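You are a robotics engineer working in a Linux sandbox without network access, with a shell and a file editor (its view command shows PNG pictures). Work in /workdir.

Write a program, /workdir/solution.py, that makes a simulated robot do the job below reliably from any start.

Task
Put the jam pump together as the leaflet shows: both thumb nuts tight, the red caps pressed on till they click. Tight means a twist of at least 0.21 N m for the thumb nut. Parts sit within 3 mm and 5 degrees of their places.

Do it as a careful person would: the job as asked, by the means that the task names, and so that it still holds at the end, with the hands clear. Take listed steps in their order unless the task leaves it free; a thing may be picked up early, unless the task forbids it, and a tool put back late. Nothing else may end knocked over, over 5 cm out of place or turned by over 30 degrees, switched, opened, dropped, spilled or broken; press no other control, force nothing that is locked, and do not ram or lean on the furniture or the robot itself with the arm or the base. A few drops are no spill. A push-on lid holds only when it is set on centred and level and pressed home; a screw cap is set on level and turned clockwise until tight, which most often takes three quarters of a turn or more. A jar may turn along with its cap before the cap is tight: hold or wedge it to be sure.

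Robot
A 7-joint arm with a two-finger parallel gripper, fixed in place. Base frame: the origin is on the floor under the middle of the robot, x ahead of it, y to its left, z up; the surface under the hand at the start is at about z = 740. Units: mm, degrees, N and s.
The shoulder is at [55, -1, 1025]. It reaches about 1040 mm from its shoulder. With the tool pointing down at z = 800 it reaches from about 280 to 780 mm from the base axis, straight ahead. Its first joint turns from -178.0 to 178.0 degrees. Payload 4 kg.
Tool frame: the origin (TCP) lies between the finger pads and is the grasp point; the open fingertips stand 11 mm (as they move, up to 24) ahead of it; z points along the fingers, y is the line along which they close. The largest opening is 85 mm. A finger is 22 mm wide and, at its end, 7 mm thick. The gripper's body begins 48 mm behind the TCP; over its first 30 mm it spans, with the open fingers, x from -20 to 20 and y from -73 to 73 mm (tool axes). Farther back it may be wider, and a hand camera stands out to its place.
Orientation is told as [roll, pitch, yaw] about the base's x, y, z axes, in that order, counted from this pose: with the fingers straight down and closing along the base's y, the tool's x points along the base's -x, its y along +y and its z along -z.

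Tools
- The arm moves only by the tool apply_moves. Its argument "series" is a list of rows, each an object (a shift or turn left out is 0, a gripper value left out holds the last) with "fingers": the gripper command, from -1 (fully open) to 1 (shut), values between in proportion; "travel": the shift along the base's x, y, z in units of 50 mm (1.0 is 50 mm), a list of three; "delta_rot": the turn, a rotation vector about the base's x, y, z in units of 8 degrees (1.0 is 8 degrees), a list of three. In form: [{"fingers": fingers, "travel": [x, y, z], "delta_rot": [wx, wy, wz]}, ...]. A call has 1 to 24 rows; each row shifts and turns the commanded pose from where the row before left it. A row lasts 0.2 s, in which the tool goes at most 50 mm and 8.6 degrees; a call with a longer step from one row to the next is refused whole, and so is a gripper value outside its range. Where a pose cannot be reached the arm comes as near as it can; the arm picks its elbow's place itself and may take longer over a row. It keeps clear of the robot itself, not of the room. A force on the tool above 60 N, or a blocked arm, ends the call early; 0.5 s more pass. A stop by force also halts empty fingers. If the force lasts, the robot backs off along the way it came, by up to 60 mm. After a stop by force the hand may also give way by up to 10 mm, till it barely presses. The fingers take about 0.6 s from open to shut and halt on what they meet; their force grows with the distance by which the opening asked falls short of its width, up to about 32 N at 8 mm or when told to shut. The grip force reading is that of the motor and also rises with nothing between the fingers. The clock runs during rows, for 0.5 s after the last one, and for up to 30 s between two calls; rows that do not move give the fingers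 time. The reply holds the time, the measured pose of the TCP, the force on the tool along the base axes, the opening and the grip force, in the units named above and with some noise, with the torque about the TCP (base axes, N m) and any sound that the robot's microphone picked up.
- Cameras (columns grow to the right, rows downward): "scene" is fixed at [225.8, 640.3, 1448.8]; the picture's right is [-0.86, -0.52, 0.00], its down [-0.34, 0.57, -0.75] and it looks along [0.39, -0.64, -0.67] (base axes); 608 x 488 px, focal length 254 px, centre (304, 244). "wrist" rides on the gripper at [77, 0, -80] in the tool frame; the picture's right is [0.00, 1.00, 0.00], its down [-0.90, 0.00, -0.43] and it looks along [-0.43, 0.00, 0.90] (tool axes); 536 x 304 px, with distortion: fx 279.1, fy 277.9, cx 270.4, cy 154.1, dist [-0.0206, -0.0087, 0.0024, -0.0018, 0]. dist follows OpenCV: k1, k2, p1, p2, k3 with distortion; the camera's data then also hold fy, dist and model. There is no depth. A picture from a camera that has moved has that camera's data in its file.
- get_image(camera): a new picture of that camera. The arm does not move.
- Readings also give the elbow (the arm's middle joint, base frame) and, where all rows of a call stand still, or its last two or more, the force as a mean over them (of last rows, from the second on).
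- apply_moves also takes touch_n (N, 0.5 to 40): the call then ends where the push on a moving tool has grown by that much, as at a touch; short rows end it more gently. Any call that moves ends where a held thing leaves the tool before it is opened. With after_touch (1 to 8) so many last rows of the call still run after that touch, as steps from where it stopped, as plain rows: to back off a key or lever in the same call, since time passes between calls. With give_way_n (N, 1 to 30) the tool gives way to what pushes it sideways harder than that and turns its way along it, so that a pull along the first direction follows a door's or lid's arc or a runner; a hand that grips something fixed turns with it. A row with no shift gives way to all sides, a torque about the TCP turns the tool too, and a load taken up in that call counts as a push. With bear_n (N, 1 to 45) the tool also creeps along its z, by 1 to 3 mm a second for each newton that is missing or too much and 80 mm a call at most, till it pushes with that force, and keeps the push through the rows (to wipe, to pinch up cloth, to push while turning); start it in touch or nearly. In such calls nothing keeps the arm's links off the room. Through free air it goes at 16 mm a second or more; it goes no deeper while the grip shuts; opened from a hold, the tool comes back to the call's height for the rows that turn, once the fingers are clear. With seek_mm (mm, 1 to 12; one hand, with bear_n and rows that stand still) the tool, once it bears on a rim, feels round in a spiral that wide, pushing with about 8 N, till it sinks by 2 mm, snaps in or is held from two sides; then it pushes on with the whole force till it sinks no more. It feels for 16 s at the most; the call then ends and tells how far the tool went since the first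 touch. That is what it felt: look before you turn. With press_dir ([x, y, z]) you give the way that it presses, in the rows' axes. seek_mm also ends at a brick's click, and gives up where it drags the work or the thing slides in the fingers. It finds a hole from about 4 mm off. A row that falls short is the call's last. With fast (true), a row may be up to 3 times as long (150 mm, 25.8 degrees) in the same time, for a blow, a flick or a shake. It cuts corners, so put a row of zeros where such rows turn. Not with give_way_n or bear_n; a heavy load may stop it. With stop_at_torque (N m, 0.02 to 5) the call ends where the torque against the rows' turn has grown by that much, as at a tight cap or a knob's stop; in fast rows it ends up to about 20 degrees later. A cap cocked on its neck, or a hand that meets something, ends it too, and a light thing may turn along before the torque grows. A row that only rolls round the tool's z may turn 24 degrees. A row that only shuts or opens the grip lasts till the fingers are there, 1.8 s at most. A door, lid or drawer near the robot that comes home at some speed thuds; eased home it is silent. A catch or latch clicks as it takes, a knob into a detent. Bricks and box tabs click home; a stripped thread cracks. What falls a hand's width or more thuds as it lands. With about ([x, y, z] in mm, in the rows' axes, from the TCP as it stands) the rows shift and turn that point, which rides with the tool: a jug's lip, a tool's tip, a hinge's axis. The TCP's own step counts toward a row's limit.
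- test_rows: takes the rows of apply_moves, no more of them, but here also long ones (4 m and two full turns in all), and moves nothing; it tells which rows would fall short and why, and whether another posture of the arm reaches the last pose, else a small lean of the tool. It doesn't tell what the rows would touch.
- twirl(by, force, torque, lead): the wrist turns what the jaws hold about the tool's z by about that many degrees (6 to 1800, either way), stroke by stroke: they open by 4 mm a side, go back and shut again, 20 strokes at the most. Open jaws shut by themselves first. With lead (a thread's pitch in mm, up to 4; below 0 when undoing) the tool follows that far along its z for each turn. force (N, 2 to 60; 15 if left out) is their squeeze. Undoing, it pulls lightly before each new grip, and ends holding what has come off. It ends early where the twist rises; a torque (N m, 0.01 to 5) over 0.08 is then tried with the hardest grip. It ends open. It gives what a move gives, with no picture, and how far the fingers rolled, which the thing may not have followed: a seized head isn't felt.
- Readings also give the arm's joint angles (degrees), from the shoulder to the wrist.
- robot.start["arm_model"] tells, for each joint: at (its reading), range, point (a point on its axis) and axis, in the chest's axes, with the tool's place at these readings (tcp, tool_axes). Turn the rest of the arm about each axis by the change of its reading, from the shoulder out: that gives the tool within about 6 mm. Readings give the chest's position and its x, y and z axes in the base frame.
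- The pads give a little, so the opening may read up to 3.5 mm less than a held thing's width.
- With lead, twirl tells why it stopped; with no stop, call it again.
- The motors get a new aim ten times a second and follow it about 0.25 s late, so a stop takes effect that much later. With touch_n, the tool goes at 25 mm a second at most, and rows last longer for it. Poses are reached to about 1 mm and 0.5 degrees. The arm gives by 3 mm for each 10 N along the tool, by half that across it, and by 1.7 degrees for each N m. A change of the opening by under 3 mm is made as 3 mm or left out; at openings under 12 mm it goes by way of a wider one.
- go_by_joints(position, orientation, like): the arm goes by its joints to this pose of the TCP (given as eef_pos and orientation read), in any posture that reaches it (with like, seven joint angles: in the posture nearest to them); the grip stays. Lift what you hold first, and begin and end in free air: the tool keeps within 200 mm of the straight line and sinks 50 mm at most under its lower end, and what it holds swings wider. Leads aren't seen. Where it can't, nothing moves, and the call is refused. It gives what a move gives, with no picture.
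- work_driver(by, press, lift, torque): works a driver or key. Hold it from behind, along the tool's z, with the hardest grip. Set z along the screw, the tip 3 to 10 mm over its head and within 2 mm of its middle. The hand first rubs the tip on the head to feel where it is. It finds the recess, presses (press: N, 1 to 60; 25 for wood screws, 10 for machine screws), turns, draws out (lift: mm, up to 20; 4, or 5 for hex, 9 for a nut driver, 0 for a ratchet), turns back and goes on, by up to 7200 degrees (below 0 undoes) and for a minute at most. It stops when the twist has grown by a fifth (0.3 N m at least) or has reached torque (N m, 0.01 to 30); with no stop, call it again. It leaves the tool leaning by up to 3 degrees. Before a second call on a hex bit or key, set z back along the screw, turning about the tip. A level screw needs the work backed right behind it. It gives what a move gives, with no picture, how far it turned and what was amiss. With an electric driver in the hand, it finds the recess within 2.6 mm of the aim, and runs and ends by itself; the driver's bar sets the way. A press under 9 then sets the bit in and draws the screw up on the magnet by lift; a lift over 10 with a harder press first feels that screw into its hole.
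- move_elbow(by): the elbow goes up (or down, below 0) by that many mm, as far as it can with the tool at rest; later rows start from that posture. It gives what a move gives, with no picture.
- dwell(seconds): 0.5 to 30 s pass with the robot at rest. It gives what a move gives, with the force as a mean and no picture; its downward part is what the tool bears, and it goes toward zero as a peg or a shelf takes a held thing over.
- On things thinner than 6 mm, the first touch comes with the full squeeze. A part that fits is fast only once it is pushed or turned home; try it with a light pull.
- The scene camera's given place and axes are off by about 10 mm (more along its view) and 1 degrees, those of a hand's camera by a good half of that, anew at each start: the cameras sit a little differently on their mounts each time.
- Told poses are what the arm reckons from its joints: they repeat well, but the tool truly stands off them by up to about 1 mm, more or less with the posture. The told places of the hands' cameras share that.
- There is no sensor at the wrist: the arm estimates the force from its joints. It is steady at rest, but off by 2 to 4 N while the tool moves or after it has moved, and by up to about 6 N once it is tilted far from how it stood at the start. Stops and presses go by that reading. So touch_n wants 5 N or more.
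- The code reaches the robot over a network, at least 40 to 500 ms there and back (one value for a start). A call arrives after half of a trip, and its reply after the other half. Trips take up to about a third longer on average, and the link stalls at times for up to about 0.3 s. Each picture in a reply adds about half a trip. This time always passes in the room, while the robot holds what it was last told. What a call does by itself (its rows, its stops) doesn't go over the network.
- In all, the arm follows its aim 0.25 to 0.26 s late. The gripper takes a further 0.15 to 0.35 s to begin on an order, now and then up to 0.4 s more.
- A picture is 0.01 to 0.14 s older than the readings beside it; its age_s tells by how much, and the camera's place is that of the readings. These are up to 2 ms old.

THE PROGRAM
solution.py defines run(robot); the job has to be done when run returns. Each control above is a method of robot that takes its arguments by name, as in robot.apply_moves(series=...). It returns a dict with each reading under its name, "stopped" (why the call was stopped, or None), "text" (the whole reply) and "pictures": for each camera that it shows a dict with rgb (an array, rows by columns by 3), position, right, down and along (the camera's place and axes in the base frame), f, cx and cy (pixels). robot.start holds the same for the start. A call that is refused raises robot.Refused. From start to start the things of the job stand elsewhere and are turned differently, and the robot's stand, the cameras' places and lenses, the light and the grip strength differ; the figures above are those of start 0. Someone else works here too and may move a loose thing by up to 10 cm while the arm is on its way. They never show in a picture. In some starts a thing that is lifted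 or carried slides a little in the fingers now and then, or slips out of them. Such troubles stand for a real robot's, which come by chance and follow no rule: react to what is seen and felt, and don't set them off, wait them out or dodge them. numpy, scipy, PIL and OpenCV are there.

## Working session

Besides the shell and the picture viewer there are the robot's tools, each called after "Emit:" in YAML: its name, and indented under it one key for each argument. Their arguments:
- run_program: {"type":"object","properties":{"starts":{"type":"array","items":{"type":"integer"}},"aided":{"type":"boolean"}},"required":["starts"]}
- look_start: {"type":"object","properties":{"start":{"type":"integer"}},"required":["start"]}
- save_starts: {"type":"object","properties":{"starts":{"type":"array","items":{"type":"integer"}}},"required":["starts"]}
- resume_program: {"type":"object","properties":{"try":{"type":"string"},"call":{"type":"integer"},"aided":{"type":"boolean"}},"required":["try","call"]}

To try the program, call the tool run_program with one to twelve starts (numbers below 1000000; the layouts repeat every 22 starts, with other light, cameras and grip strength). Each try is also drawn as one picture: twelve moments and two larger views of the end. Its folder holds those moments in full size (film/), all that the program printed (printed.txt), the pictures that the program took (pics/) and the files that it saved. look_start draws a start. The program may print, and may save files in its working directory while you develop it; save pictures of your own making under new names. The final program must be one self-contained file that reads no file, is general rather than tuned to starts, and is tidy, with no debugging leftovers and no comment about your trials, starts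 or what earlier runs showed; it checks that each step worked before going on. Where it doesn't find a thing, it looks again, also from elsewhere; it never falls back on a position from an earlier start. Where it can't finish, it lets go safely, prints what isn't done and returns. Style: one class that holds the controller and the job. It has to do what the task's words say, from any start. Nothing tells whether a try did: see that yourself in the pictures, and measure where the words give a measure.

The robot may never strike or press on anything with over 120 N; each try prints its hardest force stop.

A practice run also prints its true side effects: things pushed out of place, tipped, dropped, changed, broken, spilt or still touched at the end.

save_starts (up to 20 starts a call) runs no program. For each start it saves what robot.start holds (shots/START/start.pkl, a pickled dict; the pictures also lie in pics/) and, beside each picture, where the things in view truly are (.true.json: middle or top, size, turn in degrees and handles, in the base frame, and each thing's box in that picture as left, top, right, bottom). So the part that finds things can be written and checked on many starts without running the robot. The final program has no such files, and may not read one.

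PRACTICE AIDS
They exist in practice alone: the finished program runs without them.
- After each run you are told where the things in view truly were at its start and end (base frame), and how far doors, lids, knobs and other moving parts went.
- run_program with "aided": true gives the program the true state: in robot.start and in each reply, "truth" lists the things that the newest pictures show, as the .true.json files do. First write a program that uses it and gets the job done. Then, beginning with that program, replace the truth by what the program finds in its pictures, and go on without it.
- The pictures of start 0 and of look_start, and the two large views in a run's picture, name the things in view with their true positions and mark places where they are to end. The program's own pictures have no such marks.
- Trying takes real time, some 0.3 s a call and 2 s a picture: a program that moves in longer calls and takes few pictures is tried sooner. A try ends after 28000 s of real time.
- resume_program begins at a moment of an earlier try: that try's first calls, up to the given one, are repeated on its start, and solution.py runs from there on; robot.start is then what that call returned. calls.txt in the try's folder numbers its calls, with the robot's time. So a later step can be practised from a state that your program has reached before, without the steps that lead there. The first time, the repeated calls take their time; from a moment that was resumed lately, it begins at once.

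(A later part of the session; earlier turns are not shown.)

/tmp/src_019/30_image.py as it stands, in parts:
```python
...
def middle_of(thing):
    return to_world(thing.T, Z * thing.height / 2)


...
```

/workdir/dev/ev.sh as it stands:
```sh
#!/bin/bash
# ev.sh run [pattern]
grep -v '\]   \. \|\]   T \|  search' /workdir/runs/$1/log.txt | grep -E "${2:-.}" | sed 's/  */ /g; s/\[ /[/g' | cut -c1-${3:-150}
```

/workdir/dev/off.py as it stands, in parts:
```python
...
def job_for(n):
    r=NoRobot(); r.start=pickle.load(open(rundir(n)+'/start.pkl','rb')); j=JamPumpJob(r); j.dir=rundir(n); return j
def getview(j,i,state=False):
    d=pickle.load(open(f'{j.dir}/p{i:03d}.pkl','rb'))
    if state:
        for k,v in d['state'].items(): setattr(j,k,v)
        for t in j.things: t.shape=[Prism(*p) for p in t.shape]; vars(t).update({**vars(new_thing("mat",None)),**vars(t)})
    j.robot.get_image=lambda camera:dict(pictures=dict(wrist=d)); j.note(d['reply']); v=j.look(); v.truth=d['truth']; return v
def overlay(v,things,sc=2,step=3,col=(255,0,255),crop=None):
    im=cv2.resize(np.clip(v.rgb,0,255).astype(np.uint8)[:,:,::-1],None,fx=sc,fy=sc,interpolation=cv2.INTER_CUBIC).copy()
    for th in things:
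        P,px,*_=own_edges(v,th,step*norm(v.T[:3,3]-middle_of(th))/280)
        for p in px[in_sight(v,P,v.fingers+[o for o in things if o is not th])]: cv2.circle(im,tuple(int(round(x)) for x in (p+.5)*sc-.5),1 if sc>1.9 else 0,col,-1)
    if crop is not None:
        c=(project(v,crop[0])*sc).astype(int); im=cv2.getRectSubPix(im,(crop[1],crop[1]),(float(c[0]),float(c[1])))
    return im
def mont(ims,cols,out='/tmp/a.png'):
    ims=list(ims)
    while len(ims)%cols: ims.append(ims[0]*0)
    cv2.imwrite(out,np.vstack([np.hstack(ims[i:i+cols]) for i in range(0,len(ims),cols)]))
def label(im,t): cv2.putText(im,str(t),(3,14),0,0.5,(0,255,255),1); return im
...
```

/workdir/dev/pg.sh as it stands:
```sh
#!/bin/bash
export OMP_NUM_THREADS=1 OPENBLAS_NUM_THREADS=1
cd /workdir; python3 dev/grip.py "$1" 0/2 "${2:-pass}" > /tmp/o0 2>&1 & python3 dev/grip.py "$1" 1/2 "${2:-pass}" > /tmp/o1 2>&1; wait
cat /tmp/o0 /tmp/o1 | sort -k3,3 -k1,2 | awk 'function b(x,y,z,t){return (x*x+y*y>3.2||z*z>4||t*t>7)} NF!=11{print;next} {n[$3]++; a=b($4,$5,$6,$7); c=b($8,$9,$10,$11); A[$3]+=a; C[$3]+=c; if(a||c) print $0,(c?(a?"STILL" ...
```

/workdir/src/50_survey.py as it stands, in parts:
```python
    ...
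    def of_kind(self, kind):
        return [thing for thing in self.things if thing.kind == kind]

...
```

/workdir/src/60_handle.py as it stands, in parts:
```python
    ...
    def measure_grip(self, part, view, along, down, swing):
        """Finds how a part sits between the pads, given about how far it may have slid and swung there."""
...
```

Emit:
run_program:
  starts: [36,29,35,25,31,38,46,43]
  aided: true

```text
start 36: the program ran to its end; ended at 341 s after 190 calls; force stops 0; side effects: wj seat plate is still touched; picture: runs/021_start36/film.png
truly, at the start (base frame, mm): seat plate middle [120.0, -632.0, 759.0], turned 177.0 degrees; clamp plate middle [116.0, -720.0, 759.0], turned 177.0 degrees; yoke bar middle [-243.0, -516.0, 746.0], turned -126.0 degrees; check valve middle [366.0, -402.0, 754.0], turned 138.0 degrees; cylinder middle [423.0, -539.0, 781.0], turned 96.0 degrees; piston middle [460.0, -631.0, 802.0], turned -180.0 degrees; check valve middle [506.0, -370.0, 754.0], turned 106.0 degrees; cylinder middle [297.0, -726.0, 775.0], turned 87.0 degrees; piston middle [400.0, -631.0, 802.0], turned -180.0 degrees; check valve middle [534.0, -571.0, 754.0], turned 77.0 degrees; cylinder middle [422.0, -706.0, 775.0], turned -173.0 degrees; piston middle [340.0, -631.0, 802.0], turned -180.0 degrees; rod cap middle [213.0, -444.0, 748.0], turned -52.0 degrees; rod cap middle [-26.0, -492.0, 754.0], turned 50.0 degrees; rod cap middle [-196.0, -680.0, 748.0], turned -161.0 degrees; thumb nut middle [112.0, -328.0, 750.0], turned 29.0 degrees
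truly, at the end (base frame, mm): seat plate middle [150.0, -525.0, 891.0], turned -179.0 degrees; clamp plate middle [116.0, -720.0, 759.0], turned 177.0 degrees; yoke bar middle [-243.0, -516.0, 746.0], turned -126.0 degrees; check valve middle [366.0, -402.0, 754.0], turned 138.0 degrees; cylinder middle [423.0, -539.0, 781.0], turned 96.0 degrees; piston middle [460.0, -631.0, 802.0], turned -180.0 degrees; check valve middle [506.0, -370.0, 754.0], turned 106.0 degrees; cylinder middle [297.0, -726.0, 775.0], turned 87.0 degrees; piston middle [400.0, -631.0, 802.0], turned -180.0 degrees; check valve middle [534.0, -571.0, 754.0], turned 77.0 degrees; cylinder middle [422.0, -706.0, 775.0], turned -173.0 degrees; piston middle [340.0, -631.0, 802.0], turned -180.0 degrees; rod cap middle [213.0, -444.0, 748.0], turned -52.0 degrees; rod cap middle [-26.0, -492.0, 754.0], turned 50.0 degrees; rod cap middle [-196.0, -680.0, 748.0], turned -161.0 degrees; thumb nut middle [112.0, -328.0, 750.0], turned 29.0 degrees
WATCHDOG
real 556 cpu 49 pics 38 {'go_by_joints': 6, 'apply_moves': 374, 'get_image': 38} 15:03:14

start 29: the program ran to its end; ended at 385 s after 213 calls; force stops 0; side effects: wj seat plate is still touched; picture: runs/021_start29/film.png
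truly, at the start (base frame, mm): seat plate middle [560.0, -396.0, 759.0], turned -131.0 degrees; clamp plate middle [626.0, -454.0, 759.0], turned -131.0 degrees; yoke bar middle [163.0, -378.0, 746.0], turned -125.0 degrees; check valve middle [401.0, -306.0, 754.0], turned 83.0 degrees; cylinder middle [723.0, -34.0, 775.0], turned -5.0 degrees; piston middle [771.0, -192.0, 802.0], turned -135.0 degrees; check valve middle [810.0, -267.0, 754.0], turned 14.0 degrees; cylinder middle [549.0, -32.0, 775.0], turned 0.0 degrees; piston middle [729.0, -234.0, 802.0], turned -135.0 degrees; check valve middle [702.0, -196.0, 760.0], turned -32.0 degrees; cylinder middle [454.0, -176.0, 775.0], turned -143.0 degrees; piston middle [687.0, -277.0, 802.0], turned -135.0 degrees; rod cap middle [388.0, -371.0, 754.0], turned 14.0 degrees; thumb nut middle [155.0, -565.0, 750.0], turned -33.0 degrees; thumb nut middle [373.0, -257.0, 750.0], turned 133.0 degrees; peg board middle [682.0, -188.0, 752.0], turned -135.0 degrees
truly, at the end (base frame, mm): seat plate middle [476.0, -336.0, 899.0], turned -135.0 degrees; clamp plate middle [626.0, -454.0, 759.0], turned -131.0 degrees; yoke bar middle [163.0, -378.0, 746.0], turned -125.0 degrees; check valve middle [401.0, -306.0, 754.0], turned 83.0 degrees; cylinder middle [723.0, -34.0, 775.0], turned -5.0 degrees; piston middle [771.0, -192.0, 802.0], turned -135.0 degrees; cylinder middle [549.0, -32.0, 775.0], turned 0.0 degrees; piston middle [729.0, -234.0, 802.0], turned -135.0 degrees; check valve middle [702.0, -196.0, 760.0], turned -32.0 degrees; cylinder middle [454.0, -176.0, 775.0], turned -143.0 degrees; piston middle [687.0, -277.0, 802.0], turned -135.0 degrees; thumb nut middle [155.0, -565.0, 750.0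], turned -33.0 degrees; thumb nut middle [373.0, -257.0, 750.0], turned 133.0 degrees; plate rest middle [593.0, -425.0, 747.0], turned -131.0 degrees; parts board middle [352.0, -537.0, 743.0], turned -122.0 degrees; peg board middle [682.0, -188.0, 752.0], turned -135.0 degrees
WATCHDOG
real 593 cpu 62 pics 43 {'go_by_joints': 6, 'apply_moves': 397, 'get_image': 46} 15:03:13

start 35: the program ran to its end; ended at 331 s after 185 calls; force stops 0; side effects: wj seat plate is still touched; picture: runs/021_start35/film.png
truly, at the start (base frame, mm): seat plate middle [626.0, 150.0, 759.0], turned -90.0 degrees; clamp plate middle [714.0, 150.0, 759.0], turned -90.0 degrees; yoke bar middle [751.0, -160.0, 749.0], turned -20.0 degrees; check valve middle [516.0, 533.0, 754.0], turned 82.0 degrees; cylinder middle [412.0, 468.0, 781.0], turned 126.0 degrees; piston middle [549.0, 469.0, 802.0], turned -89.0 degrees; check valve middle [699.0, 346.0, 754.0], turned 27.0 degrees; cylinder middle [348.0, 115.0, 775.0], turned 165.0 degrees; piston middle [550.0, 409.0, 802.0], turned -89.0 degrees; check valve middle [571.0, 259.0, 754.0], turned -25.0 degrees; cylinder middle [422.0, 205.0, 775.0], turned -16.0 degrees; piston middle [551.0, 349.0, 802.0], turned -89.0 degrees; rod cap middle [674.0, -37.0, 754.0], turned 137.0 degrees; rod cap middle [394.0, -105.0, 748.0], turned 104.0 degrees; rod cap middle [543.0, -227.0, 748.0], turned 167.0 degrees; thumb nut middle [410.0, 60.0, 750.0], turned -157.0 degrees
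truly, at the end (base frame, mm): seat plate middle [525.0, 150.0, 899.0], turned -90.0 degrees; clamp plate middle [714.0, 150.0, 759.0], turned -90.0 degrees; yoke bar middle [751.0, -160.0, 749.0], turned -20.0 degrees; check valve middle [516.0, 533.0, 754.0], turned 82.0 degrees; cylinder middle [412.0, 468.0, 781.0], turned 126.0 degrees; piston middle [549.0, 469.0, 802.0], turned -89.0 degrees; check valve middle [699.0, 346.0, 754.0], turned 27.0 degrees; cylinder middle [348.0, 115.0, 775.0], turned 165.0 degrees; piston middle [550.0, 409.0, 802.0], turned -89.0 degrees; check valve middle [571.0, 259.0, 754.0], turned -25.0 degrees; cylinder middle [422.0, 205.0, 775.0], turned -16.0 degrees; piston middle [551.0, 349.0, 802.0], turned -89.0 degrees; rod cap middle [674.0, -37.0, 754.0], turned 137.0 degrees; rod cap middle [394.0, -105.0, 748.0], turned 104.0 degrees; thumb nut middle [410.0, 60.0, 750.0], turned -157.0 degrees; thumb nut middle [314.0, 8.0, 750.0], turned -137.0 degrees
WATCHDOG
real 551 cpu 49 pics 38 {'go_by_joints': 4, 'apply_moves': 369, 'get_image': 38} 15:03:13

start 25: the program ran to its end; ended at 423 s after 203 calls; force stops 0; side effects: wj seat plate is still touched; picture: runs/021_start25/film.png
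truly, at the start (base frame, mm): seat plate middle [438.0, -515.0, 759.0], turned -134.0 degrees; clamp plate middle [502.0, -575.0, 759.0], turned -134.0 degrees; yoke bar middle [-8.0, -611.0, 746.0], turned 127.0 degrees; check valve middle [622.0, -152.0, 754.0], turned 124.0 degrees; cylinder middle [678.0, -415.0, 775.0], turned -75.0 degrees; piston middle [665.0, -298.0, 802.0], turned -135.0 degrees; check valve middle [278.0, -451.0, 751.0], turned 114.0 degrees; cylinder middle [382.0, -302.0, 758.0], turned -126.0 degrees; piston middle [623.0, -340.0, 802.0], turned -135.0 degrees; check valve middle [702.0, -266.0, 754.0], turned 126.0 degrees; cylinder middle [540.0, -289.0, 781.0], turned 62.0 degrees; piston middle [580.0, -383.0, 802.0], turned -135.0 degrees; rod cap middle [420.0, -253.0, 748.0], turned -150.0 degrees; rod cap middle [326.0, -773.0, 748.0], turned -91.0 degrees; rod cap middle [86.0, -371.0, 748.0], turned 42.0 degrees; thumb nut middle [162.0, -614.0, 756.0], turned 135.0 degrees
truly, at the end (base frame, mm): seat plate middle [373.0, -442.0, 898.0], turned -135.0 degrees; clamp plate middle [502.0, -575.0, 759.0], turned -134.0 degrees; yoke bar middle [-8.0, -611.0, 746.0], turned 127.0 degrees; check valve middle [622.0, -152.0, 754.0], turned 124.0 degrees; piston middle [665.0, -298.0, 802.0], turned -135.0 degrees; check valve middle [278.0, -451.0, 751.0], turned 114.0 degrees; cylinder middle [382.0, -302.0, 758.0], turned -126.0 degrees; piston middle [623.0, -340.0, 802.0], turned -135.0 degrees; check valve middle [702.0, -266.0, 754.0], turned 126.0 degrees; cylinder middle [540.0, -289.0, 781.0], turned 62.0 degrees; piston middle [580.0, -383.0, 802.0], turned -135.0 degrees; rod cap middle [420.0, -253.0, 748.0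], turned -150.0 degrees; rod cap middle [326.0, -773.0, 748.0], turned -91.0 degrees; rod cap middle [86.0, -371.0, 748.0], turned 42.0 degrees; thumb nut middle [162.0, -614.0, 756.0], turned 135.0 degrees; thumb nut middle [290.0, -621.0, 756.0], turned 177.0 degrees
WATCHDOG
real 614 cpu 62 pics 40 {'go_by_joints': 6, 'apply_moves': 413, 'get_image': 47} 15:03:15

start 31: the program ran to its end; ended at 555 s after 217 calls; force stops 0; side effects: none; picture: runs/021_start31/film.png
truly, at the start (base frame, mm): seat plate middle [631.0, 132.0, 759.0], turned -94.0 degrees; clamp plate middle [719.0, 125.0, 759.0], turned -94.0 degrees; yoke bar middle [705.0, -70.0, 750.0], turned 140.0 degrees; check valve middle [383.0, 265.0, 754.0], turned -134.0 degrees; cylinder middle [719.0, 311.0, 775.0], turned -70.0 degrees; piston middle [617.0, 452.0, 802.0], turned -93.0 degrees; check valve middle [436.0, 127.0, 754.0], turned 110.0 degrees; cylinder middle [729.0, 463.0, 775.0], turned 96.0 degrees; piston middle [614.0, 392.0, 802.0], turned -93.0 degrees; check valve middle [480.0, 398.0, 763.0], turned -70.0 degrees; cylinder middle [391.0, 324.0, 775.0], turned -59.0 degrees; piston middle [611.0, 332.0, 802.0], turned -93.0 degrees; rod cap middle [609.0, -98.0, 754.0], turned -21.0 degrees; rod cap middle [393.0, 163.0, 748.0], turned -78.0 degrees; rod cap middle [510.0, -1.0, 748.0], turned -130.0 degrees; thumb nut middle [390.0, -53.0, 750.0], turned 72.0 degrees
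truly, at the end (base frame, mm): seat plate middle [514.0, 152.0, 866.0], turned -96.0 degrees; clamp plate middle [719.0, 125.0, 759.0], turned -94.0 degrees; yoke bar middle [705.0, -70.0, 750.0], turned 140.0 degrees; check valve middle [383.0, 265.0, 754.0], turned -134.0 degrees; cylinder middle [719.0, 311.0, 775.0], turned -70.0 degrees; piston middle [617.0, 452.0, 802.0], turned -93.0 degrees; check valve middle [436.0, 127.0, 754.0], turned 110.0 degrees; cylinder middle [729.0, 463.0, 775.0], turned 96.0 degrees; piston middle [614.0, 392.0, 802.0], turned -93.0 degrees; check valve middle [480.0, 398.0, 763.0], turned -70.0 degrees; cylinder middle [391.0, 324.0, 775.0], turned -59.0 degrees; piston middle [611.0, 332.0, 802.0], turned -93.0 degrees; rod cap middle [609.0, -98.0, 754.0], turned -21.0 degrees; rod cap middle [393.0, 163.0, 748.0], turned -78.0 degrees; rod cap middle [510.0, -1.0, 748.0], turned -130.0 degrees; thumb nut middle [390.0, -53.0, 750.0], turned 72.0 degrees
seat plate: the part is stuck
WATCHDOG
real 1130 cpu 418 pics 56 {'go_by_joints': 8, 'apply_moves': 536, 'get_image': 74} 15:02:49

start 38: the program ran to its end; ended at 305 s after 179 calls; force stops 0; side effects: wj seat plate is still touched; picture: runs/021_start38/film.png
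truly, at the start (base frame, mm): seat plate middle [622.0, 53.0, 759.0], turned -92.0 degrees; clamp plate middle [710.0, 50.0, 759.0], turned -92.0 degrees; yoke bar middle [733.0, -164.0, 746.0], turned -95.0 degrees; check valve middle [717.0, 360.0, 754.0], turned -61.0 degrees; cylinder middle [369.0, 18.0, 775.0], turned 3.0 degrees; piston middle [612.0, 363.0, 802.0], turned -89.0 degrees; check valve middle [679.0, 261.0, 754.0], turned 106.0 degrees; cylinder middle [554.0, 438.0, 775.0], turned -83.0 degrees; piston middle [613.0, 303.0, 802.0], turned -89.0 degrees; check valve middle [416.0, 81.0, 754.0], turned 71.0 degrees; cylinder middle [404.0, 415.0, 775.0], turned 48.0 degrees; piston middle [614.0, 243.0, 802.0], turned -89.0 degrees; rod cap middle [415.0, -108.0, 748.0], turned -174.0 degrees; rod cap middle [517.0, -172.0, 754.0], turned 148.0 degrees; rod cap middle [586.0, -350.0, 748.0], turned 25.0 degrees; thumb nut middle [399.0, -62.0, 750.0], turned 27.0 degrees
truly, at the end (base frame, mm): seat plate middle [526.0, 50.0, 899.0], turned -90.0 degrees; clamp plate middle [710.0, 50.0, 759.0], turned -92.0 degrees; yoke bar middle [733.0, -164.0, 746.0], turned -95.0 degrees; check valve middle [717.0, 360.0, 754.0], turned -61.0 degrees; cylinder middle [369.0, 18.0, 775.0], turned 3.0 degrees; piston middle [612.0, 363.0, 802.0], turned -89.0 degrees; check valve middle [679.0, 261.0, 754.0], turned 106.0 degrees; cylinder middle [554.0, 438.0, 775.0], turned -83.0 degrees; piston middle [613.0, 303.0, 802.0], turned -89.0 degrees; check valve middle [416.0, 81.0, 754.0], turned 71.0 degrees; cylinder middle [404.0, 415.0, 775.0], turned 48.0 degrees; piston middle [614.0, 243.0, 802.0], turned -89.0 degrees; rod cap middle [517.0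, -172.0, 754.0], turned 148.0 degrees; thumb nut middle [399.0, -62.0, 750.0], turned 27.0 degrees; thumb nut middle [512.0, -344.0, 750.0], turned -109.0 degrees; plate rest middle [666.0, 52.0, 747.0], turned -92.0 degrees
WATCHDOG
real 528 cpu 47 pics 38 {'go_by_joints': 7, 'apply_moves': 356, 'get_image': 39} 15:02:50

start 46: the program ran to its end; ended at 350 s after 199 calls; force stops 0; side effects: wj seat plate is still touched; picture: runs/021_start46/film.png
truly, at the start (base frame, mm): seat plate middle [680.0, 21.0, 759.0], turned -95.0 degrees; clamp plate middle [767.0, 13.0, 759.0], turned -95.0 degrees; yoke bar middle [552.0, -338.0, 751.0], turned -102.0 degrees; check valve middle [520.0, 32.0, 754.0], turned -83.0 degrees; cylinder middle [531.0, 376.0, 775.0], turned 38.0 degrees; piston middle [682.0, 308.0, 802.0], turned -89.0 degrees; check valve middle [420.0, 319.0, 754.0], turned 35.0 degrees; cylinder middle [413.0, 243.0, 775.0], turned 96.0 degrees; piston middle [683.0, 248.0, 802.0], turned -89.0 degrees; check valve middle [765.0, 184.0, 754.0], turned 67.0 degrees; cylinder middle [390.0, 138.0, 775.0], turned -18.0 degrees; piston middle [684.0, 188.0, 802.0], turned -89.0 degrees; rod cap middle [642.0, -324.0, 754.0], turned -15.0 degrees; rod cap middle [658.0, -143.0, 748.0], turned 68.0 degrees; rod cap middle [747.0, -326.0, 748.0], turned -86.0 degrees; thumb nut middle [766.0, -166.0, 750.0], turned -19.0 degrees
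truly, at the end (base frame, mm): seat plate middle [574.0, 0.0, 899.0], turned -90.0 degrees; clamp plate middle [767.0, 13.0, 759.0], turned -95.0 degrees; yoke bar middle [552.0, -338.0, 751.0], turned -102.0 degrees; check valve middle [520.0, 32.0, 754.0], turned -83.0 degrees; cylinder middle [531.0, 376.0, 775.0], turned 38.0 degrees; piston middle [682.0, 308.0, 802.0], turned -89.0 degrees; check valve middle [420.0, 319.0, 754.0], turned 35.0 degrees; cylinder middle [413.0, 243.0, 775.0], turned 96.0 degrees; piston middle [683.0, 248.0, 802.0], turned -89.0 degrees; check valve middle [765.0, 184.0, 754.0], turned 67.0 degrees; cylinder middle [390.0, 138.0, 775.0], turned -18.0 degrees; piston middle [684.0, 188.0, 802.0], turned -89.0 degrees; thumb nut middle [766.0, -166.0, 750.0], turned -19.0 degrees; thumb nut middle [444.0, -229.0, 750.0], turned 177.0 degrees; plate rest middle [724.0, 17.0, 747.0], turned -95.0 degrees; parts board middle [604.0, -251.0, 743.0], turned -91.0 degrees
WATCHDOG
real 575 cpu 47 pics 38 {'go_by_joints': 6, 'apply_moves': 400, 'get_image': 41} 15:02:49

start 43: the program ran to its end; ended at 349 s after 189 calls; force stops 0; side effects: wj seat plate is still touched; picture: runs/021_start43/film.png
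truly, at the start (base frame, mm): seat plate middle [681.0, 11.0, 759.0], turned -93.0 degrees; clamp plate middle [769.0, 7.0, 759.0], turned -93.0 degrees; yoke bar middle [758.0, -290.0, 750.0], turned -145.0 degrees; check valve middle [634.0, 135.0, 751.0], turned 93.0 degrees; cylinder middle [352.0, 194.0, 775.0], turned -137.0 degrees; piston middle [681.0, 310.0, 802.0], turned -90.0 degrees; check valve middle [753.0, 172.0, 754.0], turned -102.0 degrees; cylinder middle [799.0, 370.0, 775.0], turned 24.0 degrees; piston middle [681.0, 250.0, 802.0], turned -90.0 degrees; check valve middle [773.0, 296.0, 754.0], turned 57.0 degrees; cylinder middle [578.0, 185.0, 781.0], turned -123.0 degrees; piston middle [681.0, 190.0, 802.0], turned -90.0 degrees; rod cap middle [672.0, -215.0, 754.0], turned 111.0 degrees; rod cap middle [451.0, -384.0, 748.0], turned -137.0 degrees; rod cap middle [493.0, -359.0, 748.0], turned -163.0 degrees; thumb nut middle [443.0, -254.0, 750.0], turned 34.0 degrees
truly, at the end (base frame, mm): seat plate middle [575.0, 0.0, 899.0], turned -90.0 degrees; clamp plate middle [769.0, 7.0, 759.0], turned -93.0 degrees; yoke bar middle [758.0, -290.0, 750.0], turned -145.0 degrees; check valve middle [634.0, 135.0, 751.0], turned 93.0 degrees; cylinder middle [352.0, 194.0, 775.0], turned -137.0 degrees; piston middle [681.0, 310.0, 802.0], turned -90.0 degrees; check valve middle [753.0, 172.0, 754.0], turned -102.0 degrees; cylinder middle [799.0, 370.0, 775.0], turned 24.0 degrees; piston middle [681.0, 250.0, 802.0], turned -90.0 degrees; check valve middle [773.0, 296.0, 754.0], turned 57.0 degrees; cylinder middle [578.0, 185.0, 781.0], turned -123.0 degrees; piston middle [681.0, 190.0, 802.0], turned -90.0 degrees; thumb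 nut middle [443.0, -254.0, 750.0], turned 34.0 degrees; plate rest middle [725.0, 9.0, 747.0], turned -93.0 degrees; peg board middle [615.0, 250.0, 752.0], turned -90.0 degrees; parts board middle [629.0, -250.0, 743.0], turned -90.0 degrees
WATCHDOG
real 571 cpu 52 pics 40 {'go_by_joints': 5, 'apply_moves': 382, 'get_image': 48} 15:02:48
```

```bash
cd /workdir; for r in runs/021_*; do echo -n "$(basename $r | cut -c10-): "; grep EXP $r/log.txt | sed 's/^\[[^]]*\] EXP //' | awk '{printf "%s%s%s%s/%s(%s) ",substr($1,1,1),$2,($3=="True"?"+":"!FAIL"),$5,$6,$4}'; echo; done; dev/ev.sh 021_start31 | tail -32 | cut -c1-135
```

```text
25: o0.7+0/0.2(2) n0.7+0/0.2(15) o1.2+1/0.3(23) n1.2+1/0.0(16) o1.7+0/0.2(16) n1.7+1/0.2(29) o0.7+0/0.5(2) n0.7+0/0.1(15) o1.2+0/0.1(2) n1.2+0/0.4(15) o1.7+2/1.8(27) n1.7+5/5.4(22) 
29: o0.7+5/4.9(9) n0.7+0/0.0(14) o1.2+2/2.2(22) n1.2+0/0.4(14) o1.7+1/0.2(8) n1.7+0/0.2(14) o0.7+0/0.3(8) n0.7+0/0.1(14) o1.2+0/0.1(21) n1.2+0/0.4(14) o1.7+5/5.6(2) n1.7+1/0.5(21) 
31: o0.7+6/5.3(2) n0.7+1/0.8(16) o1.2+0/0.3(9) n1.2+0/0.1(16) o1.7+6/5.5(2) n1.7+0/0.4(30) o0.7+5/4.9(9) n0.7+0/0.3(15) o1.2!FAIL13/11.5(100) 
35: o0.7+0/0.0(2) n0.7+0/0.3(14) o1.2+0/0.1(8) n1.2+1/0.9(14) o1.7+5/5.0(15) n1.7+1/0.4(14) o0.7+5/5.3(2) n0.7+1/0.9(14) o1.2+5/5.0(24) n1.2+1/0.7(14) o1.7+1/0.5(21) n1.7+1/0.3(20) 
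36: o0.7+0/0.2(8) n0.7+0/0.3(14) o1.2+0/0.3(8) n1.2+0/0.1(14) o1.7+0/0.1(38) n1.7+1/0.4(14) o0.7+6/5.4(2) n0.7+0/0.2(14) o1.2+0/0.4(2) n1.2+0/0.2(14) o1.7+0/0.3(15) n1.7+0/0.1(20) 
38: o0.7+0/0.2(8) n0.7+0/0.3(14) o1.2+4/3.8(8) n1.2+1/1.1(14) o1.7+0/0.1(8) n1.7+0/0.1(20) o0.7+6/5.4(8) n0.7+1/0.9(14) o1.2+0/0.0(8) n1.2+0/0.2(20) o1.7+6/5.6(2) n1.7+0/0.3(14) 
43: o0.7+1/1.3(9) n0.7+0/0.2(15) o1.2+0/0.3(9) n1.2+0/0.1(14) o1.7+0/0.0(2) n1.7+0/0.2(21) o0.7+0/0.1(2) n0.7+0/0.2(21) o1.2+0/0.2(9) n1.2+0/0.3(14) o1.7+3/2.3(15) n1.7+0/0.1(14) 
46: o0.7+0/0.2(15) n0.7+0/0.5(14) o1.2+0/0.2(2) n1.2+0/0.1(14) o1.7+5/4.9(28) n1.7!FAIL4/4.0(14) o0.7+1/0.5(8) n0.7+0/0.2(14) o1.2+3/2.7(15) n1.2+0/0.4(14) o1.7+0/0.1(8) n1.7+0/0.2(21) 
[107 238s p25] GRIP 3 d [0.05 -0.12 -0.07] rot [-0. 0.19 -0. ] q [0.43] ERR [-0.85 1.1 0.99] tilt 0 yaw -90.0
[107 238s p25] EXP new 1.7 True 30 0 0.4
[111 244s p26] GRIP 3 d [-0.01 0.01 -0.03] rot [-0. -0.08 0. ] q [0.42] ERR [0.27 1.08 0.5 ] tilt 0 yaw -90.0
[114 253s p26] WIGGLE 2.4 at 115.8 sank 1.2
[116 254s p27] GRIP 3 d [-0.86 0.09 0.32] rot [0. -4.96 0. ] q [0.41] ERR [-0.47 0.78 -0.08] tilt 5 yaw -90.0
[116 254s p27] EXP old 0.7 True 9 5 4.9
[120 260s p28] GRIP 3 d [0.05 0.01 -0.03] rot [-0. -0.15 0. ] q [0.39] ERR [0.07 0.65 0.14] tilt 0 yaw -90.0
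[126 272s p28] WIGGLE 2.2 at 137.8 sank 0.6
[128 279s p28] WIGGLE 2.2 at 124.2 sank 0.1
[130 280s p29] GRIP 3 d [0.02 0.01 -0.03] rot [-0. 0. -0.] q [0.39] ERR [-0.03 0.14 1.4 ] tilt 0 yaw -90.0
[130 280s p29] EXP new 0.7 True 15 0 0.3
[134 285s p30] GRIP 3 d [-0. 0. 0.] rot [-0. -0.06 -0. ] q [0.39] ERR [-0.04 0.64 0.19] tilt 0 yaw -90.0
[140 298s p30] WIGGLE 2.4 at 127.0 sank -0.1
[142 305s p30] WIGGLE 3.5999999999999996 at 126.7 sank 0.0
[143 306s p30] LEFT ease 12.2
[144 324s p30] SEEK 3.5 18 
[146 331s p30] WIGGLE 2.4 at 118.8 sank 0.2
[148 338s p30] WIGGLE 3.5999999999999996 at 119.0 sank 0.1
[149 340s p30] LEFT ease 8.2
[150 357s p30] SEEK 2.6 18 
[152 364s p30] WIGGLE 2.4 at 113.3 sank 0.0
[154 371s p30] WIGGLE 3.5999999999999996 at 113.6 sank 0.0
[155 373s p30] LEFT ease 5.3
[156 390s p30] SEEK 1.2 17 
[157 390s p31] GRIP 3 d [-0.98 -0.21 -1.01] rot [0. -9. -0.] q [0.34] ERR [0.14 -0.13 -0.24] tilt 13 yaw -94.0
[157 390s p31] EXP old 1.2 False 100 13 11.5
[159 398s p31] WIGGLE 2.4 at 116.1 sank -1.9
[161 406s p31] WIGGLE 3.5999999999999996 at 125.4 sank -1.2
[162 408s p31] LEFT ease 12.8
[164 411s p31] TROUBLE the part is stuck
[167 418s p31] ATTEMPT seat plate
[171 425s p33] INSPECT False seat pl [516.38 155.03 877.1 ] ax6.6 h-95.4 q0.89L ERR [2.38 3.03 11.1 ] tilt 14 yaw -96.0
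```

```bash
cd /workdir; cat dev/grip.py; python3 - <<'EOF'
exec(open('/workdir/dev/off.py').read())
j=job_for('020_start25'); ims=[]
for i in (41,48,54,42):
    v=getview(j,i,True); p=j.held; p.T=j.tool@p.grip; a=overlay(v,[p],1,col=(0,255,0)); j.measure_grip(p,v,along=.5,down=4.9,swing=5); b=overlay(v,[p],1)
    m=(b==(255,0,255)).all(2); a[m]=b[m]; ims.append(label(a,i))
mont(ims,2)
EOF
```

```text
exec(open('/workdir/dev/off.py').read())
k,n=map(int,sys.argv[2].split('/')); exec(sys.argv[3]); c=0
for run in sorted(r.split('/')[-1] for r in [r for r in glob.glob('/workdir/runs/01[3-9]_*') if not r.endswith('014_start2')]+glob.glob('/workdir/runs/02*')):
    j=None
    for l in open(rundir(run)+'/log.txt'):
        m=re.match(r'\[\d+ \d+s p(\d+)\] GRIP 3 .*ERR',l)
        if not m: continue
        c+=1
        if c%n!=k: continue
        j=j or job_for(run); i=int(m[1])-1
        d=pickle.load(open(f'{j.dir}/p{i:03d}.pkl','rb'))
        if not re.search(sys.argv[1],d['state']['held'].kind) or run<'016' and d['state']['held'].kind=='thumb nut': continue
        v=getview(j,i,True); p=j.held
        for t in j.things:
            if t.kind in SHAPES: t.shape=SHAPES[t.kind]
        p.T=j.tool@p.grip; t=min([t for t in v.truth if t['name']==p.kind],key=lambda t:norm(t['centre']-middle_of(p)))
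        def err():
            a=angle(p.T[:3,2],Z); b=t['tilt']
            if len(p.shape)==1: a,b=min(a,180-a),min(b,180-b)
            return np.r_[middle_of(p)-t['centre'],a-b]
        if norm(err()[:3])>30: continue
        e0=err(); j.travel=lambda T:None; j.look=lambda:v; j.carry(p,p.T); del j.look; e1=err()
        print(run[1:3]+'_'+run[9:],i,p.kind[:5].replace(' ',''),*np.round(np.r_[e0,e1],1),flush=True)
```

View /tmp/a.png

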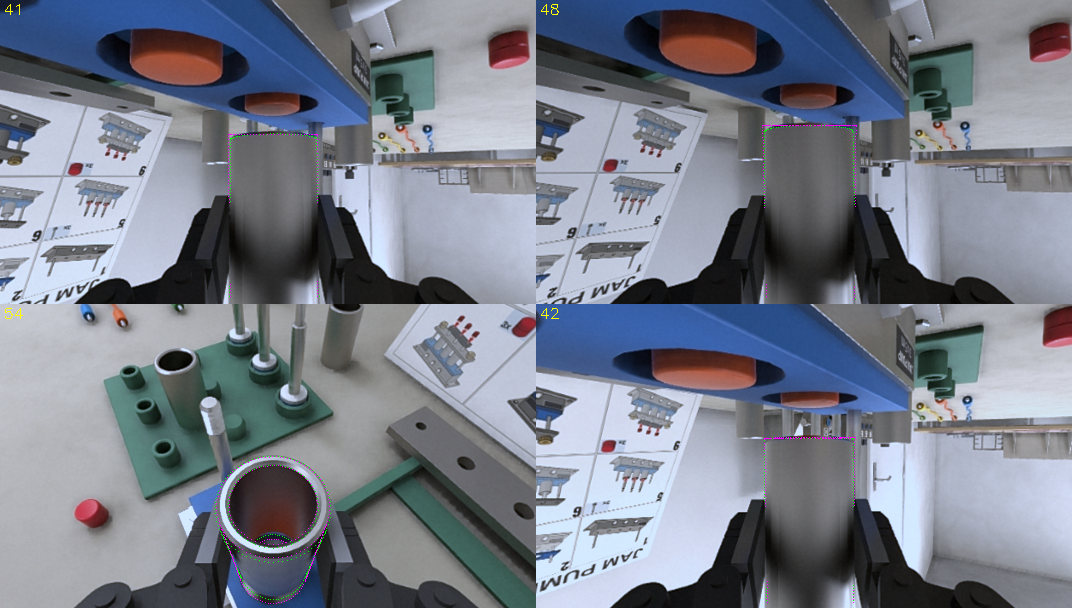

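```bash
cd /workdir; sed -i "s#+glob.glob('/workdir/runs/02\*')#+glob.glob('/workdir/runs/02[02-9]*')#" dev/grip.py; time dev/pg.sh 'cyl|pis' | cut -c1-90
```

```text
13_3 41 cylin -1.0 -0.2 1.3 0.3 -0.6 -0.3 -0.3 5.7 WORSE
13_5 41 cylin -1.0 0.1 -2.2 0.1 -1.2 0.6 -1.3 0.5 fixed
13_5 48 cylin -0.3 0.3 -2.1 -0.8 -0.3 0.8 -1.3 -0.3 fixed
13_5 55 cylin -0.7 0.8 -2.7 0.2 -0.9 1.1 -1.7 0.4 fixed
16_18 64 cylin 0.6 1.6 0.9 -5.8 0.4 0.6 -0.1 -3.7 STILL
16_18 65 cylin 0.0 0.7 -0.6 -8.8 -0.8 -0.7 -0.0 -4.6 STILL
16_4 111 cylin -0.2 -0.1 -0.2 -2.8 -0.0 0.1 -0.9 -2.7 STILL
18_10 55 cylin 1.3 0.6 -2.1 0.3 1.3 0.5 -1.3 0.8 fixed
18_33 41 cylin -2.6 -1.3 1.2 -0.5 -1.6 -1.0 1.7 0.4 STILL
18_41 51 cylin -4.5 1.2 -0.1 0.1 -4.3 1.0 -0.7 1.1 STILL
18_41 52 cylin -2.4 1.0 2.7 -7.8 -2.3 0.9 2.1 -6.7 STILL
18_41 53 cylin -2.8 1.6 2.1 -8.9 -2.9 1.6 2.1 -8.6 STILL
18_41 54 cylin -2.6 1.5 1.5 -8.8 -2.6 1.5 1.5 -8.9 STILL
18_41 55 cylin -1.4 -1.2 0.9 -10.9 -1.6 -1.3 1.6 -9.9 STILL
18_5 67 cylin 0.1 -0.9 2.1 -0.9 -0.3 -0.4 1.3 -0.8 fixed
19_28 41 cylin 0.4 1.1 -2.5 0.1 0.5 1.2 -1.6 0.7 fixed
19_30 63 cylin -0.6 0.8 -2.1 0.3 -0.6 0.7 -1.4 0.7 fixed
19_35 63 cylin 0.3 -2.1 -1.8 -1.7 0.5 -1.8 -2.2 -1.5 STILL
19_37 72 cylin 0.3 0.0 2.8 0.3 0.2 -0.0 -0.6 0.5 fixed
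19_40 48 cylin -0.3 0.8 1.5 -7.8 -0.7 -0.3 0.5 -4.9 STILL
19_40 49 cylin 0.5 1.2 0.5 -7.9 -0.1 0.0 1.0 -4.6 STILL
20_25 41 cylin 0.3 -0.3 0.4 0.4 0.6 -0.5 -1.6 7.7 WORSE
20_25 42 cylin 0.3 -0.0 -0.6 -7.5 0.1 0.3 -0.9 -7.2 STILL
20_25 43 cylin -1.2 -1.4 -0.6 8.5 -1.1 -1.6 -3.4 8.1 STILL
20_25 48 cylin -1.3 -0.7 1.5 0.5 -1.6 -0.6 -1.0 9.7 WORSE
20_25 49 cylin -1.9 0.3 2.7 9.5 -1.8 -0.1 -0.1 9.5 STILL
20_25 54 cylin -1.4 -0.9 2.6 0.2 -1.5 -0.9 1.0 2.6 fixed
20_25 61 cylin 0.6 -0.2 2.1 0.0 0.6 -0.3 -0.2 0.6 fixed
20_47 43 cylin 0.4 0.3 1.3 0.2 0.5 0.4 -1.4 8.0 WORSE
20_47 50 cylin 2.1 0.2 0.5 0.3 2.1 0.2 0.9 0.7 STILL
13_7 67 pisto 0.1 0.4 2.9 0.1 0.2 0.3 -0.2 0.2 fixed
13_7 77 pisto 0.7 -0.6 2.5 -0.5 0.6 -0.4 0.8 -0.1 fixed
13_7 84 pisto 0.4 -0.1 -0.4 0.3 0.2 0.2 -4.4 2.0 WORSE
16_2 81 pisto -0.2 -1.8 -0.5 -0.6 -0.1 -1.8 -0.7 -0.4 STILL
17_18 70 pisto 0.1 0.8 -1.2 0.3 0.1 0.8 -3.0 0.6 WORSE
17_18 71 pisto -0.3 -0.3 -1.7 -0.4 -0.3 -0.3 -3.0 -0.2 WORSE
17_7 59 pisto 0.2 0.8 -0.7 0.2 0.0 -0.2 0.2 4.3 WORSE
17_7 60 pisto 0.7 -1.2 0.3 3.9 0.8 -1.2 0.3 3.5 STILL
18_29 67 pisto -0.1 0.7 3.2 0.2 -0.1 0.5 2.5 0.1 STILL
18_29 74 pisto 0.4 1.5 0.7 0.4 0.4 1.5 -2.4 0.5 WORSE
18_29 82 pisto -0.2 0.4 5.7 0.1 -0.3 0.8 1.7 0.6 fixed
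18_33 63 pisto 0.1 -0.1 3.4 -1.9 0.3 0.1 0.2 -0.2 fixed
18_33 64 pisto 0.7 0.2 4.4 -1.7 0.6 0.1 1.1 -0.3 fixed
18_33 65 pisto 0.6 1.2 4.7 -2.0 0.5 1.1 1.1 -0.4 fixed
18_33 66 pisto 0.9 0.2 4.4 -1.9 1.2 0.5 3.8 -1.1 STILL
18_41 74 pisto 0.5 1.0 2.2 0.2 0.5 0.9 -1.1 0.3 fixed
18_41 89 pisto -0.2 1.0 7.2 -0.6 0.2 1.0 5.3 0.3 STILL
18_41 90 pisto 0.3 0.1 5.0 -0.6 0.8 0.3 2.9 0.5 STILL
18_41 91 pisto 0.6 0.4 4.4 -1.8 0.5 0.3 3.9 -1.5 STILL
18_41 92 pisto 0.6 -0.0 3.5 -0.9 0.5 -0.2 0.1 -0.8 fixed
19_30 91 pisto -0.8 1.6 -0.2 0.3 -0.7 1.5 -1.9 0.2 fixed
19_31 76 pisto -0.2 0.3 17.5 0.2 0.1 -0.0 1.8 0.3 fixed
19_31 77 pisto 0.3 0.4 17.2 0.2 0.2 0.4 2.6 0.1 STILL
19_31 78 pisto 0.5 0.4 14.5 0.1 0.4 0.2 1.0 0.3 fixed
19_31 79 pisto 1.1 1.3 13.3 -1.9 1.8 1.3 11.0 -0.5 STILL
19_36 69 pisto -0.4 2.0 -0.4 0.2 -0.3 1.8 -0.4 0.5 STILL
19_37 86 pisto -0.6 0.3 3.4 -0.5 -0.6 0.3 -1.1 -0.5 fixed
19_38 83 pisto -0.4 -0.2 4.0 -0.8 -0.5 -0.2 -0.0 -0.8 fixed
20_24 69 pisto -0.4 0.6 -1.3 0.1 -0.2 0.6 -2.6 0.4 WORSE
20_25 82 pisto -0.1 1.4 -0.4 0.2 0.0 1.3 -2.2 0.6 WORSE
20_25 89 pisto 0.4 1.8 -0.8 0.4 0.4 1.6 -2.4 0.6 STILL
20_26 81 pisto -1.6 1.1 -1.0 -0.5 -1.5 1.0 -2.4 -0.2 STILL
20_32 62 pisto -0.4 -0.1 -0.9 0.3 -0.4 -0.2 -2.1 0.1 WORSE
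20_36 69 pisto -0.8 0.2 1.0 -1.1 -0.8 0.1 -2.1 -1.7 WORSE
20_36 74 pisto -2.4 -0.2 1.2 -0.9 -2.6 -0.5 1.3 0.4 STILL
cylin 140/26->20; pisto 133/26->22; 
real	0m20.073s
user	0m36.762s
sys	0m1.934s
```

```bash
cd /workdir; python3 - <<'EOF'
exec(open('/workdir/dev/off.py').read())
ims=[]
for r,i in (('019_start40',47),('019_start40',48),('018_start41',50),('018_start41',51)):
    j=job_for(r); v=getview(j,i,True); p=j.held or min(j.of_kind('cylinder'),key=lambda t:norm(middle_of(t)-j.tool[:3,3])); p.T=j.tool@p.grip; a=overlay(v,[p],1,col=(0,255,0)); ims.append(label(a,r+' '+str(i)))
mont(ims,2)
EOF
dev/ev.sh 019_start40 | grep -E 'p(4[5-9])\]' | head -6;  dev/ev.sh 018_start41 | grep -E 'p(49|5[0-2])\]' | head -6; dev/ev.sh 016_start18 | grep -E 'p(6[2-5])\]' | head -6; grep -h 'PLAN cylinder.*pitch -\?[3-9]0' runs/01[6-9]*/log.txt runs/020*/log.txt | sed 's/.*cost/cost/; s/  */ /g'
```

```text
[144 336s p46] INSPECT True cylinde [588.79 170.99 765.85] ax90.1 h-106.3 q0.44f ERR [-0.21 -0.01 1.85] tilt 90 yaw -17.0
[144 336s p46] PLAN cylinder 3s cost 6.2 grip [43.26 0. 51.48] pitch -50 drop 1 span 36 q [-8. 63. -0. 74. -46. 73. 97.]
[146 346s p47] SEEN [1. -0.5 0. ] ERR [-0.21 -0.01 1.85] tilt 90 yaw -17.0
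[151 352s p48] GRIP 0 d [-5.75 0.37 4.81] rot [-0. -7.66 0. ] q [0.04] ERR [-0.61 -1.13 -0.65] tilt 90 yaw -16.0
[155 363s p49] GRIP 3 d [2.73 -0.13 -1.25] rot [-0. 2.89 0. ] q [0.02] ERR [-0.74 -0.27 0.5 ] tilt 172 yaw 147.0
[158 372s p49] WIGGLE 1.4 at 55.8 sank 0.0
[146 274s p49] INSPECT True cylinde [631.4 -186.47 758.71] ax90.0 h31.2 q0.36L ERR [0.4 0.53 1.71] tilt 90 yaw 121.0
[146 274s p49] PLAN cylinder 0s cost 5.7 grip [34.83 0. 44.4 ] pitch -50 drop 1 span 36 q [-38. 52. -0. 98. -74. 39. 133.]
[148 279s p50] SEEN [0.5 0.5 0. ] ERR [0.4 0.53 1.71] tilt 90 yaw 121.0
[152 284s p51] GRIP 0 d [0.08 0.19 0.07] rot [-0. 0. -0.] q [0.06] ERR [-0.04 -0.17 1.73] tilt 90 yaw 121.0
[156 294s p52] GRIP 3 d [-8.1 -0.01 4.97] rot [-0. -11.67 -0. ] q [0.04] ERR [-2.56 0.63 2.22] tilt 180 yaw -30.0
[161 299s p52] LEFT ease 3.8
[228 404s p62] INSPECT True cylinde [588.91 171.19 765.01] ax90.4 h-108.9 q0.21f ERR [-0.09 0.19 1.01] tilt 90 yaw -17.0
[228 404s p62] PLAN cylinder 2s cost 6.8 grip [43.26 0. 51.48] pitch -50 drop 1 span 36 q [-8. 63. -0. 74. -46. 72. 97.]
[230 412s p63] SEEN [1. 0. 0.] ERR [-0.09 0.19 1.01] tilt 90 yaw -17.0
[235 418s p64] GRIP 0 d [-4.66 0.25 3.55] rot [0. -5.86 -0. ] q [-0.01] ERR [-0.53 -0.53 -0.84] tilt 90 yaw -17.0
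[239 427s p65] GRIP 3 d [1.48 -0.11 -0.17] rot [0. 1.11 0. ] q [0.2] ERR [0.45 1.05 -0.02] tilt 174 yaw 147.0
[244 433s p65] LEFT 6.8 of 15.0
cost 6.2 grip [67.04 0. 21.92] pitch -80 drop 1 span 36 q [ 25. 33. 0. 133. 42. 7. -71.]
cost 6.8 grip [43.26 0. 51.48] pitch -50 drop 1 span 36 q [ -8. 63. -0. 74. -46. 72. 97.]
cost 2.6 grip [-31. 0. 56.01] pitch 30 drop 1 span 36 q [ 23. 67. 0. 44. -17. 42. 32.]
cost 2.8 grip [33.42 0. 50.81] pitch -40 drop 1 span 36 q [ 11. 54. 0. 72. -17. 70. 65.]
cost 2.2 grip [40.5 0. 59.24] pitch -40 drop 0 span 36 q [22. 46. 0. 83. 3. 58. 54.]
cost 5.2 grip [-45.03 0. 36.98] pitch 60 drop 1 span 36 q [-32. 62. -0. 65. -10. 82. -17.]
cost 2.6 grip [-31. 0. 56.01] pitch 30 drop 1 span 36 q [-31. 69. -0. 40. -21. 46. 42.]
cost 8.5 grip [59.2 0. 39.53] pitch -70 drop 1 span 36 q [-11. 68. -0. 46. -18. 84. 101.]
cost 4.4 grip [-48.26 0. 51.48] pitch 50 drop 1 span 36 q [-40. 52. -0. 100. -74. 39. -45.]
cost 5.7 grip [34.83 0. 44.4 ] pitch -50 drop 1 span 36 q [-38. 52. -0. 98. -74. 39. 133.]
cost 2.5 grip [40.5 0. 59.24] pitch -40 drop 0 span 36 q [21. 47. 0. 81. 2. 59. 54.]
cost 5.1 grip [-53.26 0. 58.48] pitch 50 drop 1 span 36 q [56. 54. 0. 93. 35. 64. 29.]
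cost 2.6 grip [-31. 0. 56.01] pitch 30 drop 1 span 36 q [ -7. 67. -0. 45. 7. 38. -13.]
cost 3.9 grip [56.21 0. 20.01] pitch -80 drop 1 span 36 q [-42. 42. -0. 106. 14. 26. -50.]
cost 6.8 grip [53.26 0. 58.48] pitch -50 drop 1 span 36 q [-41. 59. -0. 80. -53. 53. 125.]
cost 4.7 grip [62.04 0. 21.92] pitch -80 drop 1 span 36 q [ 43. 71. 0. 34. 8. 83. -135.]
cost 6.4 grip [68. 0. 10.98] pitch -90 drop 1 span 36 q [ 20. 35. 0. 124. 0. 22. -23.]
cost 6.2 grip [43.26 0. 51.48] pitch -50 drop 1 span 36 q [ -8. 63. -0. 74. -46. 73. 97.]
cost 2.6 grip [-31. 0. 56.01] pitch 30 drop 1 span 36 q [26. 66. 0. 48. -3. 36. 6.]
cost 2.6 grip [-24.28 0. 33.96] pitch 40 drop 1 span 36 q [-25. 46. -0. 90. 14. 45. 63.]
cost 4.8 grip [30.51 0. 31.48] pitch -60 drop 1 span 36 q [-47. 39. -0. 138. 13. -27. -1.]
cost 5.2 grip [35.51 0. 31.48] pitch -60 drop 1 span 36 q [ -70. 51. -0. 91. 36. 53. -134.]
cost 5.6 grip [-35.51 0. 31.48] pitch 60 drop 1 span 36 q [-70. 52. -0. 90. 36. 54. 47.]
cost 3.1 grip [-20.5 0. 46.49] pitch 30 drop 0 span 36 q [ 15. 50. 0. 80. -12. 60. -125.]
cost 4.8 grip [30.51 0. 31.48] pitch -60 drop 1 span 36 q [-47. 39. -0. 138. 13. -27. -1.]
cost 8.3 grip [53.26 0. 58.48] pitch -50 drop 1 span 36 q [-41. 59. -0. 80. -53. 53. 125.]
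cost 7.1 grip [-29.54 0. 16.19] pitch 80 drop 1 span 36 q [ 22. 35. 0. 127. 24. 11. 130.]
cost 8.6 grip [68. 0. 10.98] pitch -90 drop 1 span 36 q [15. 48. 0. 87. -0. 45. 59.]
```

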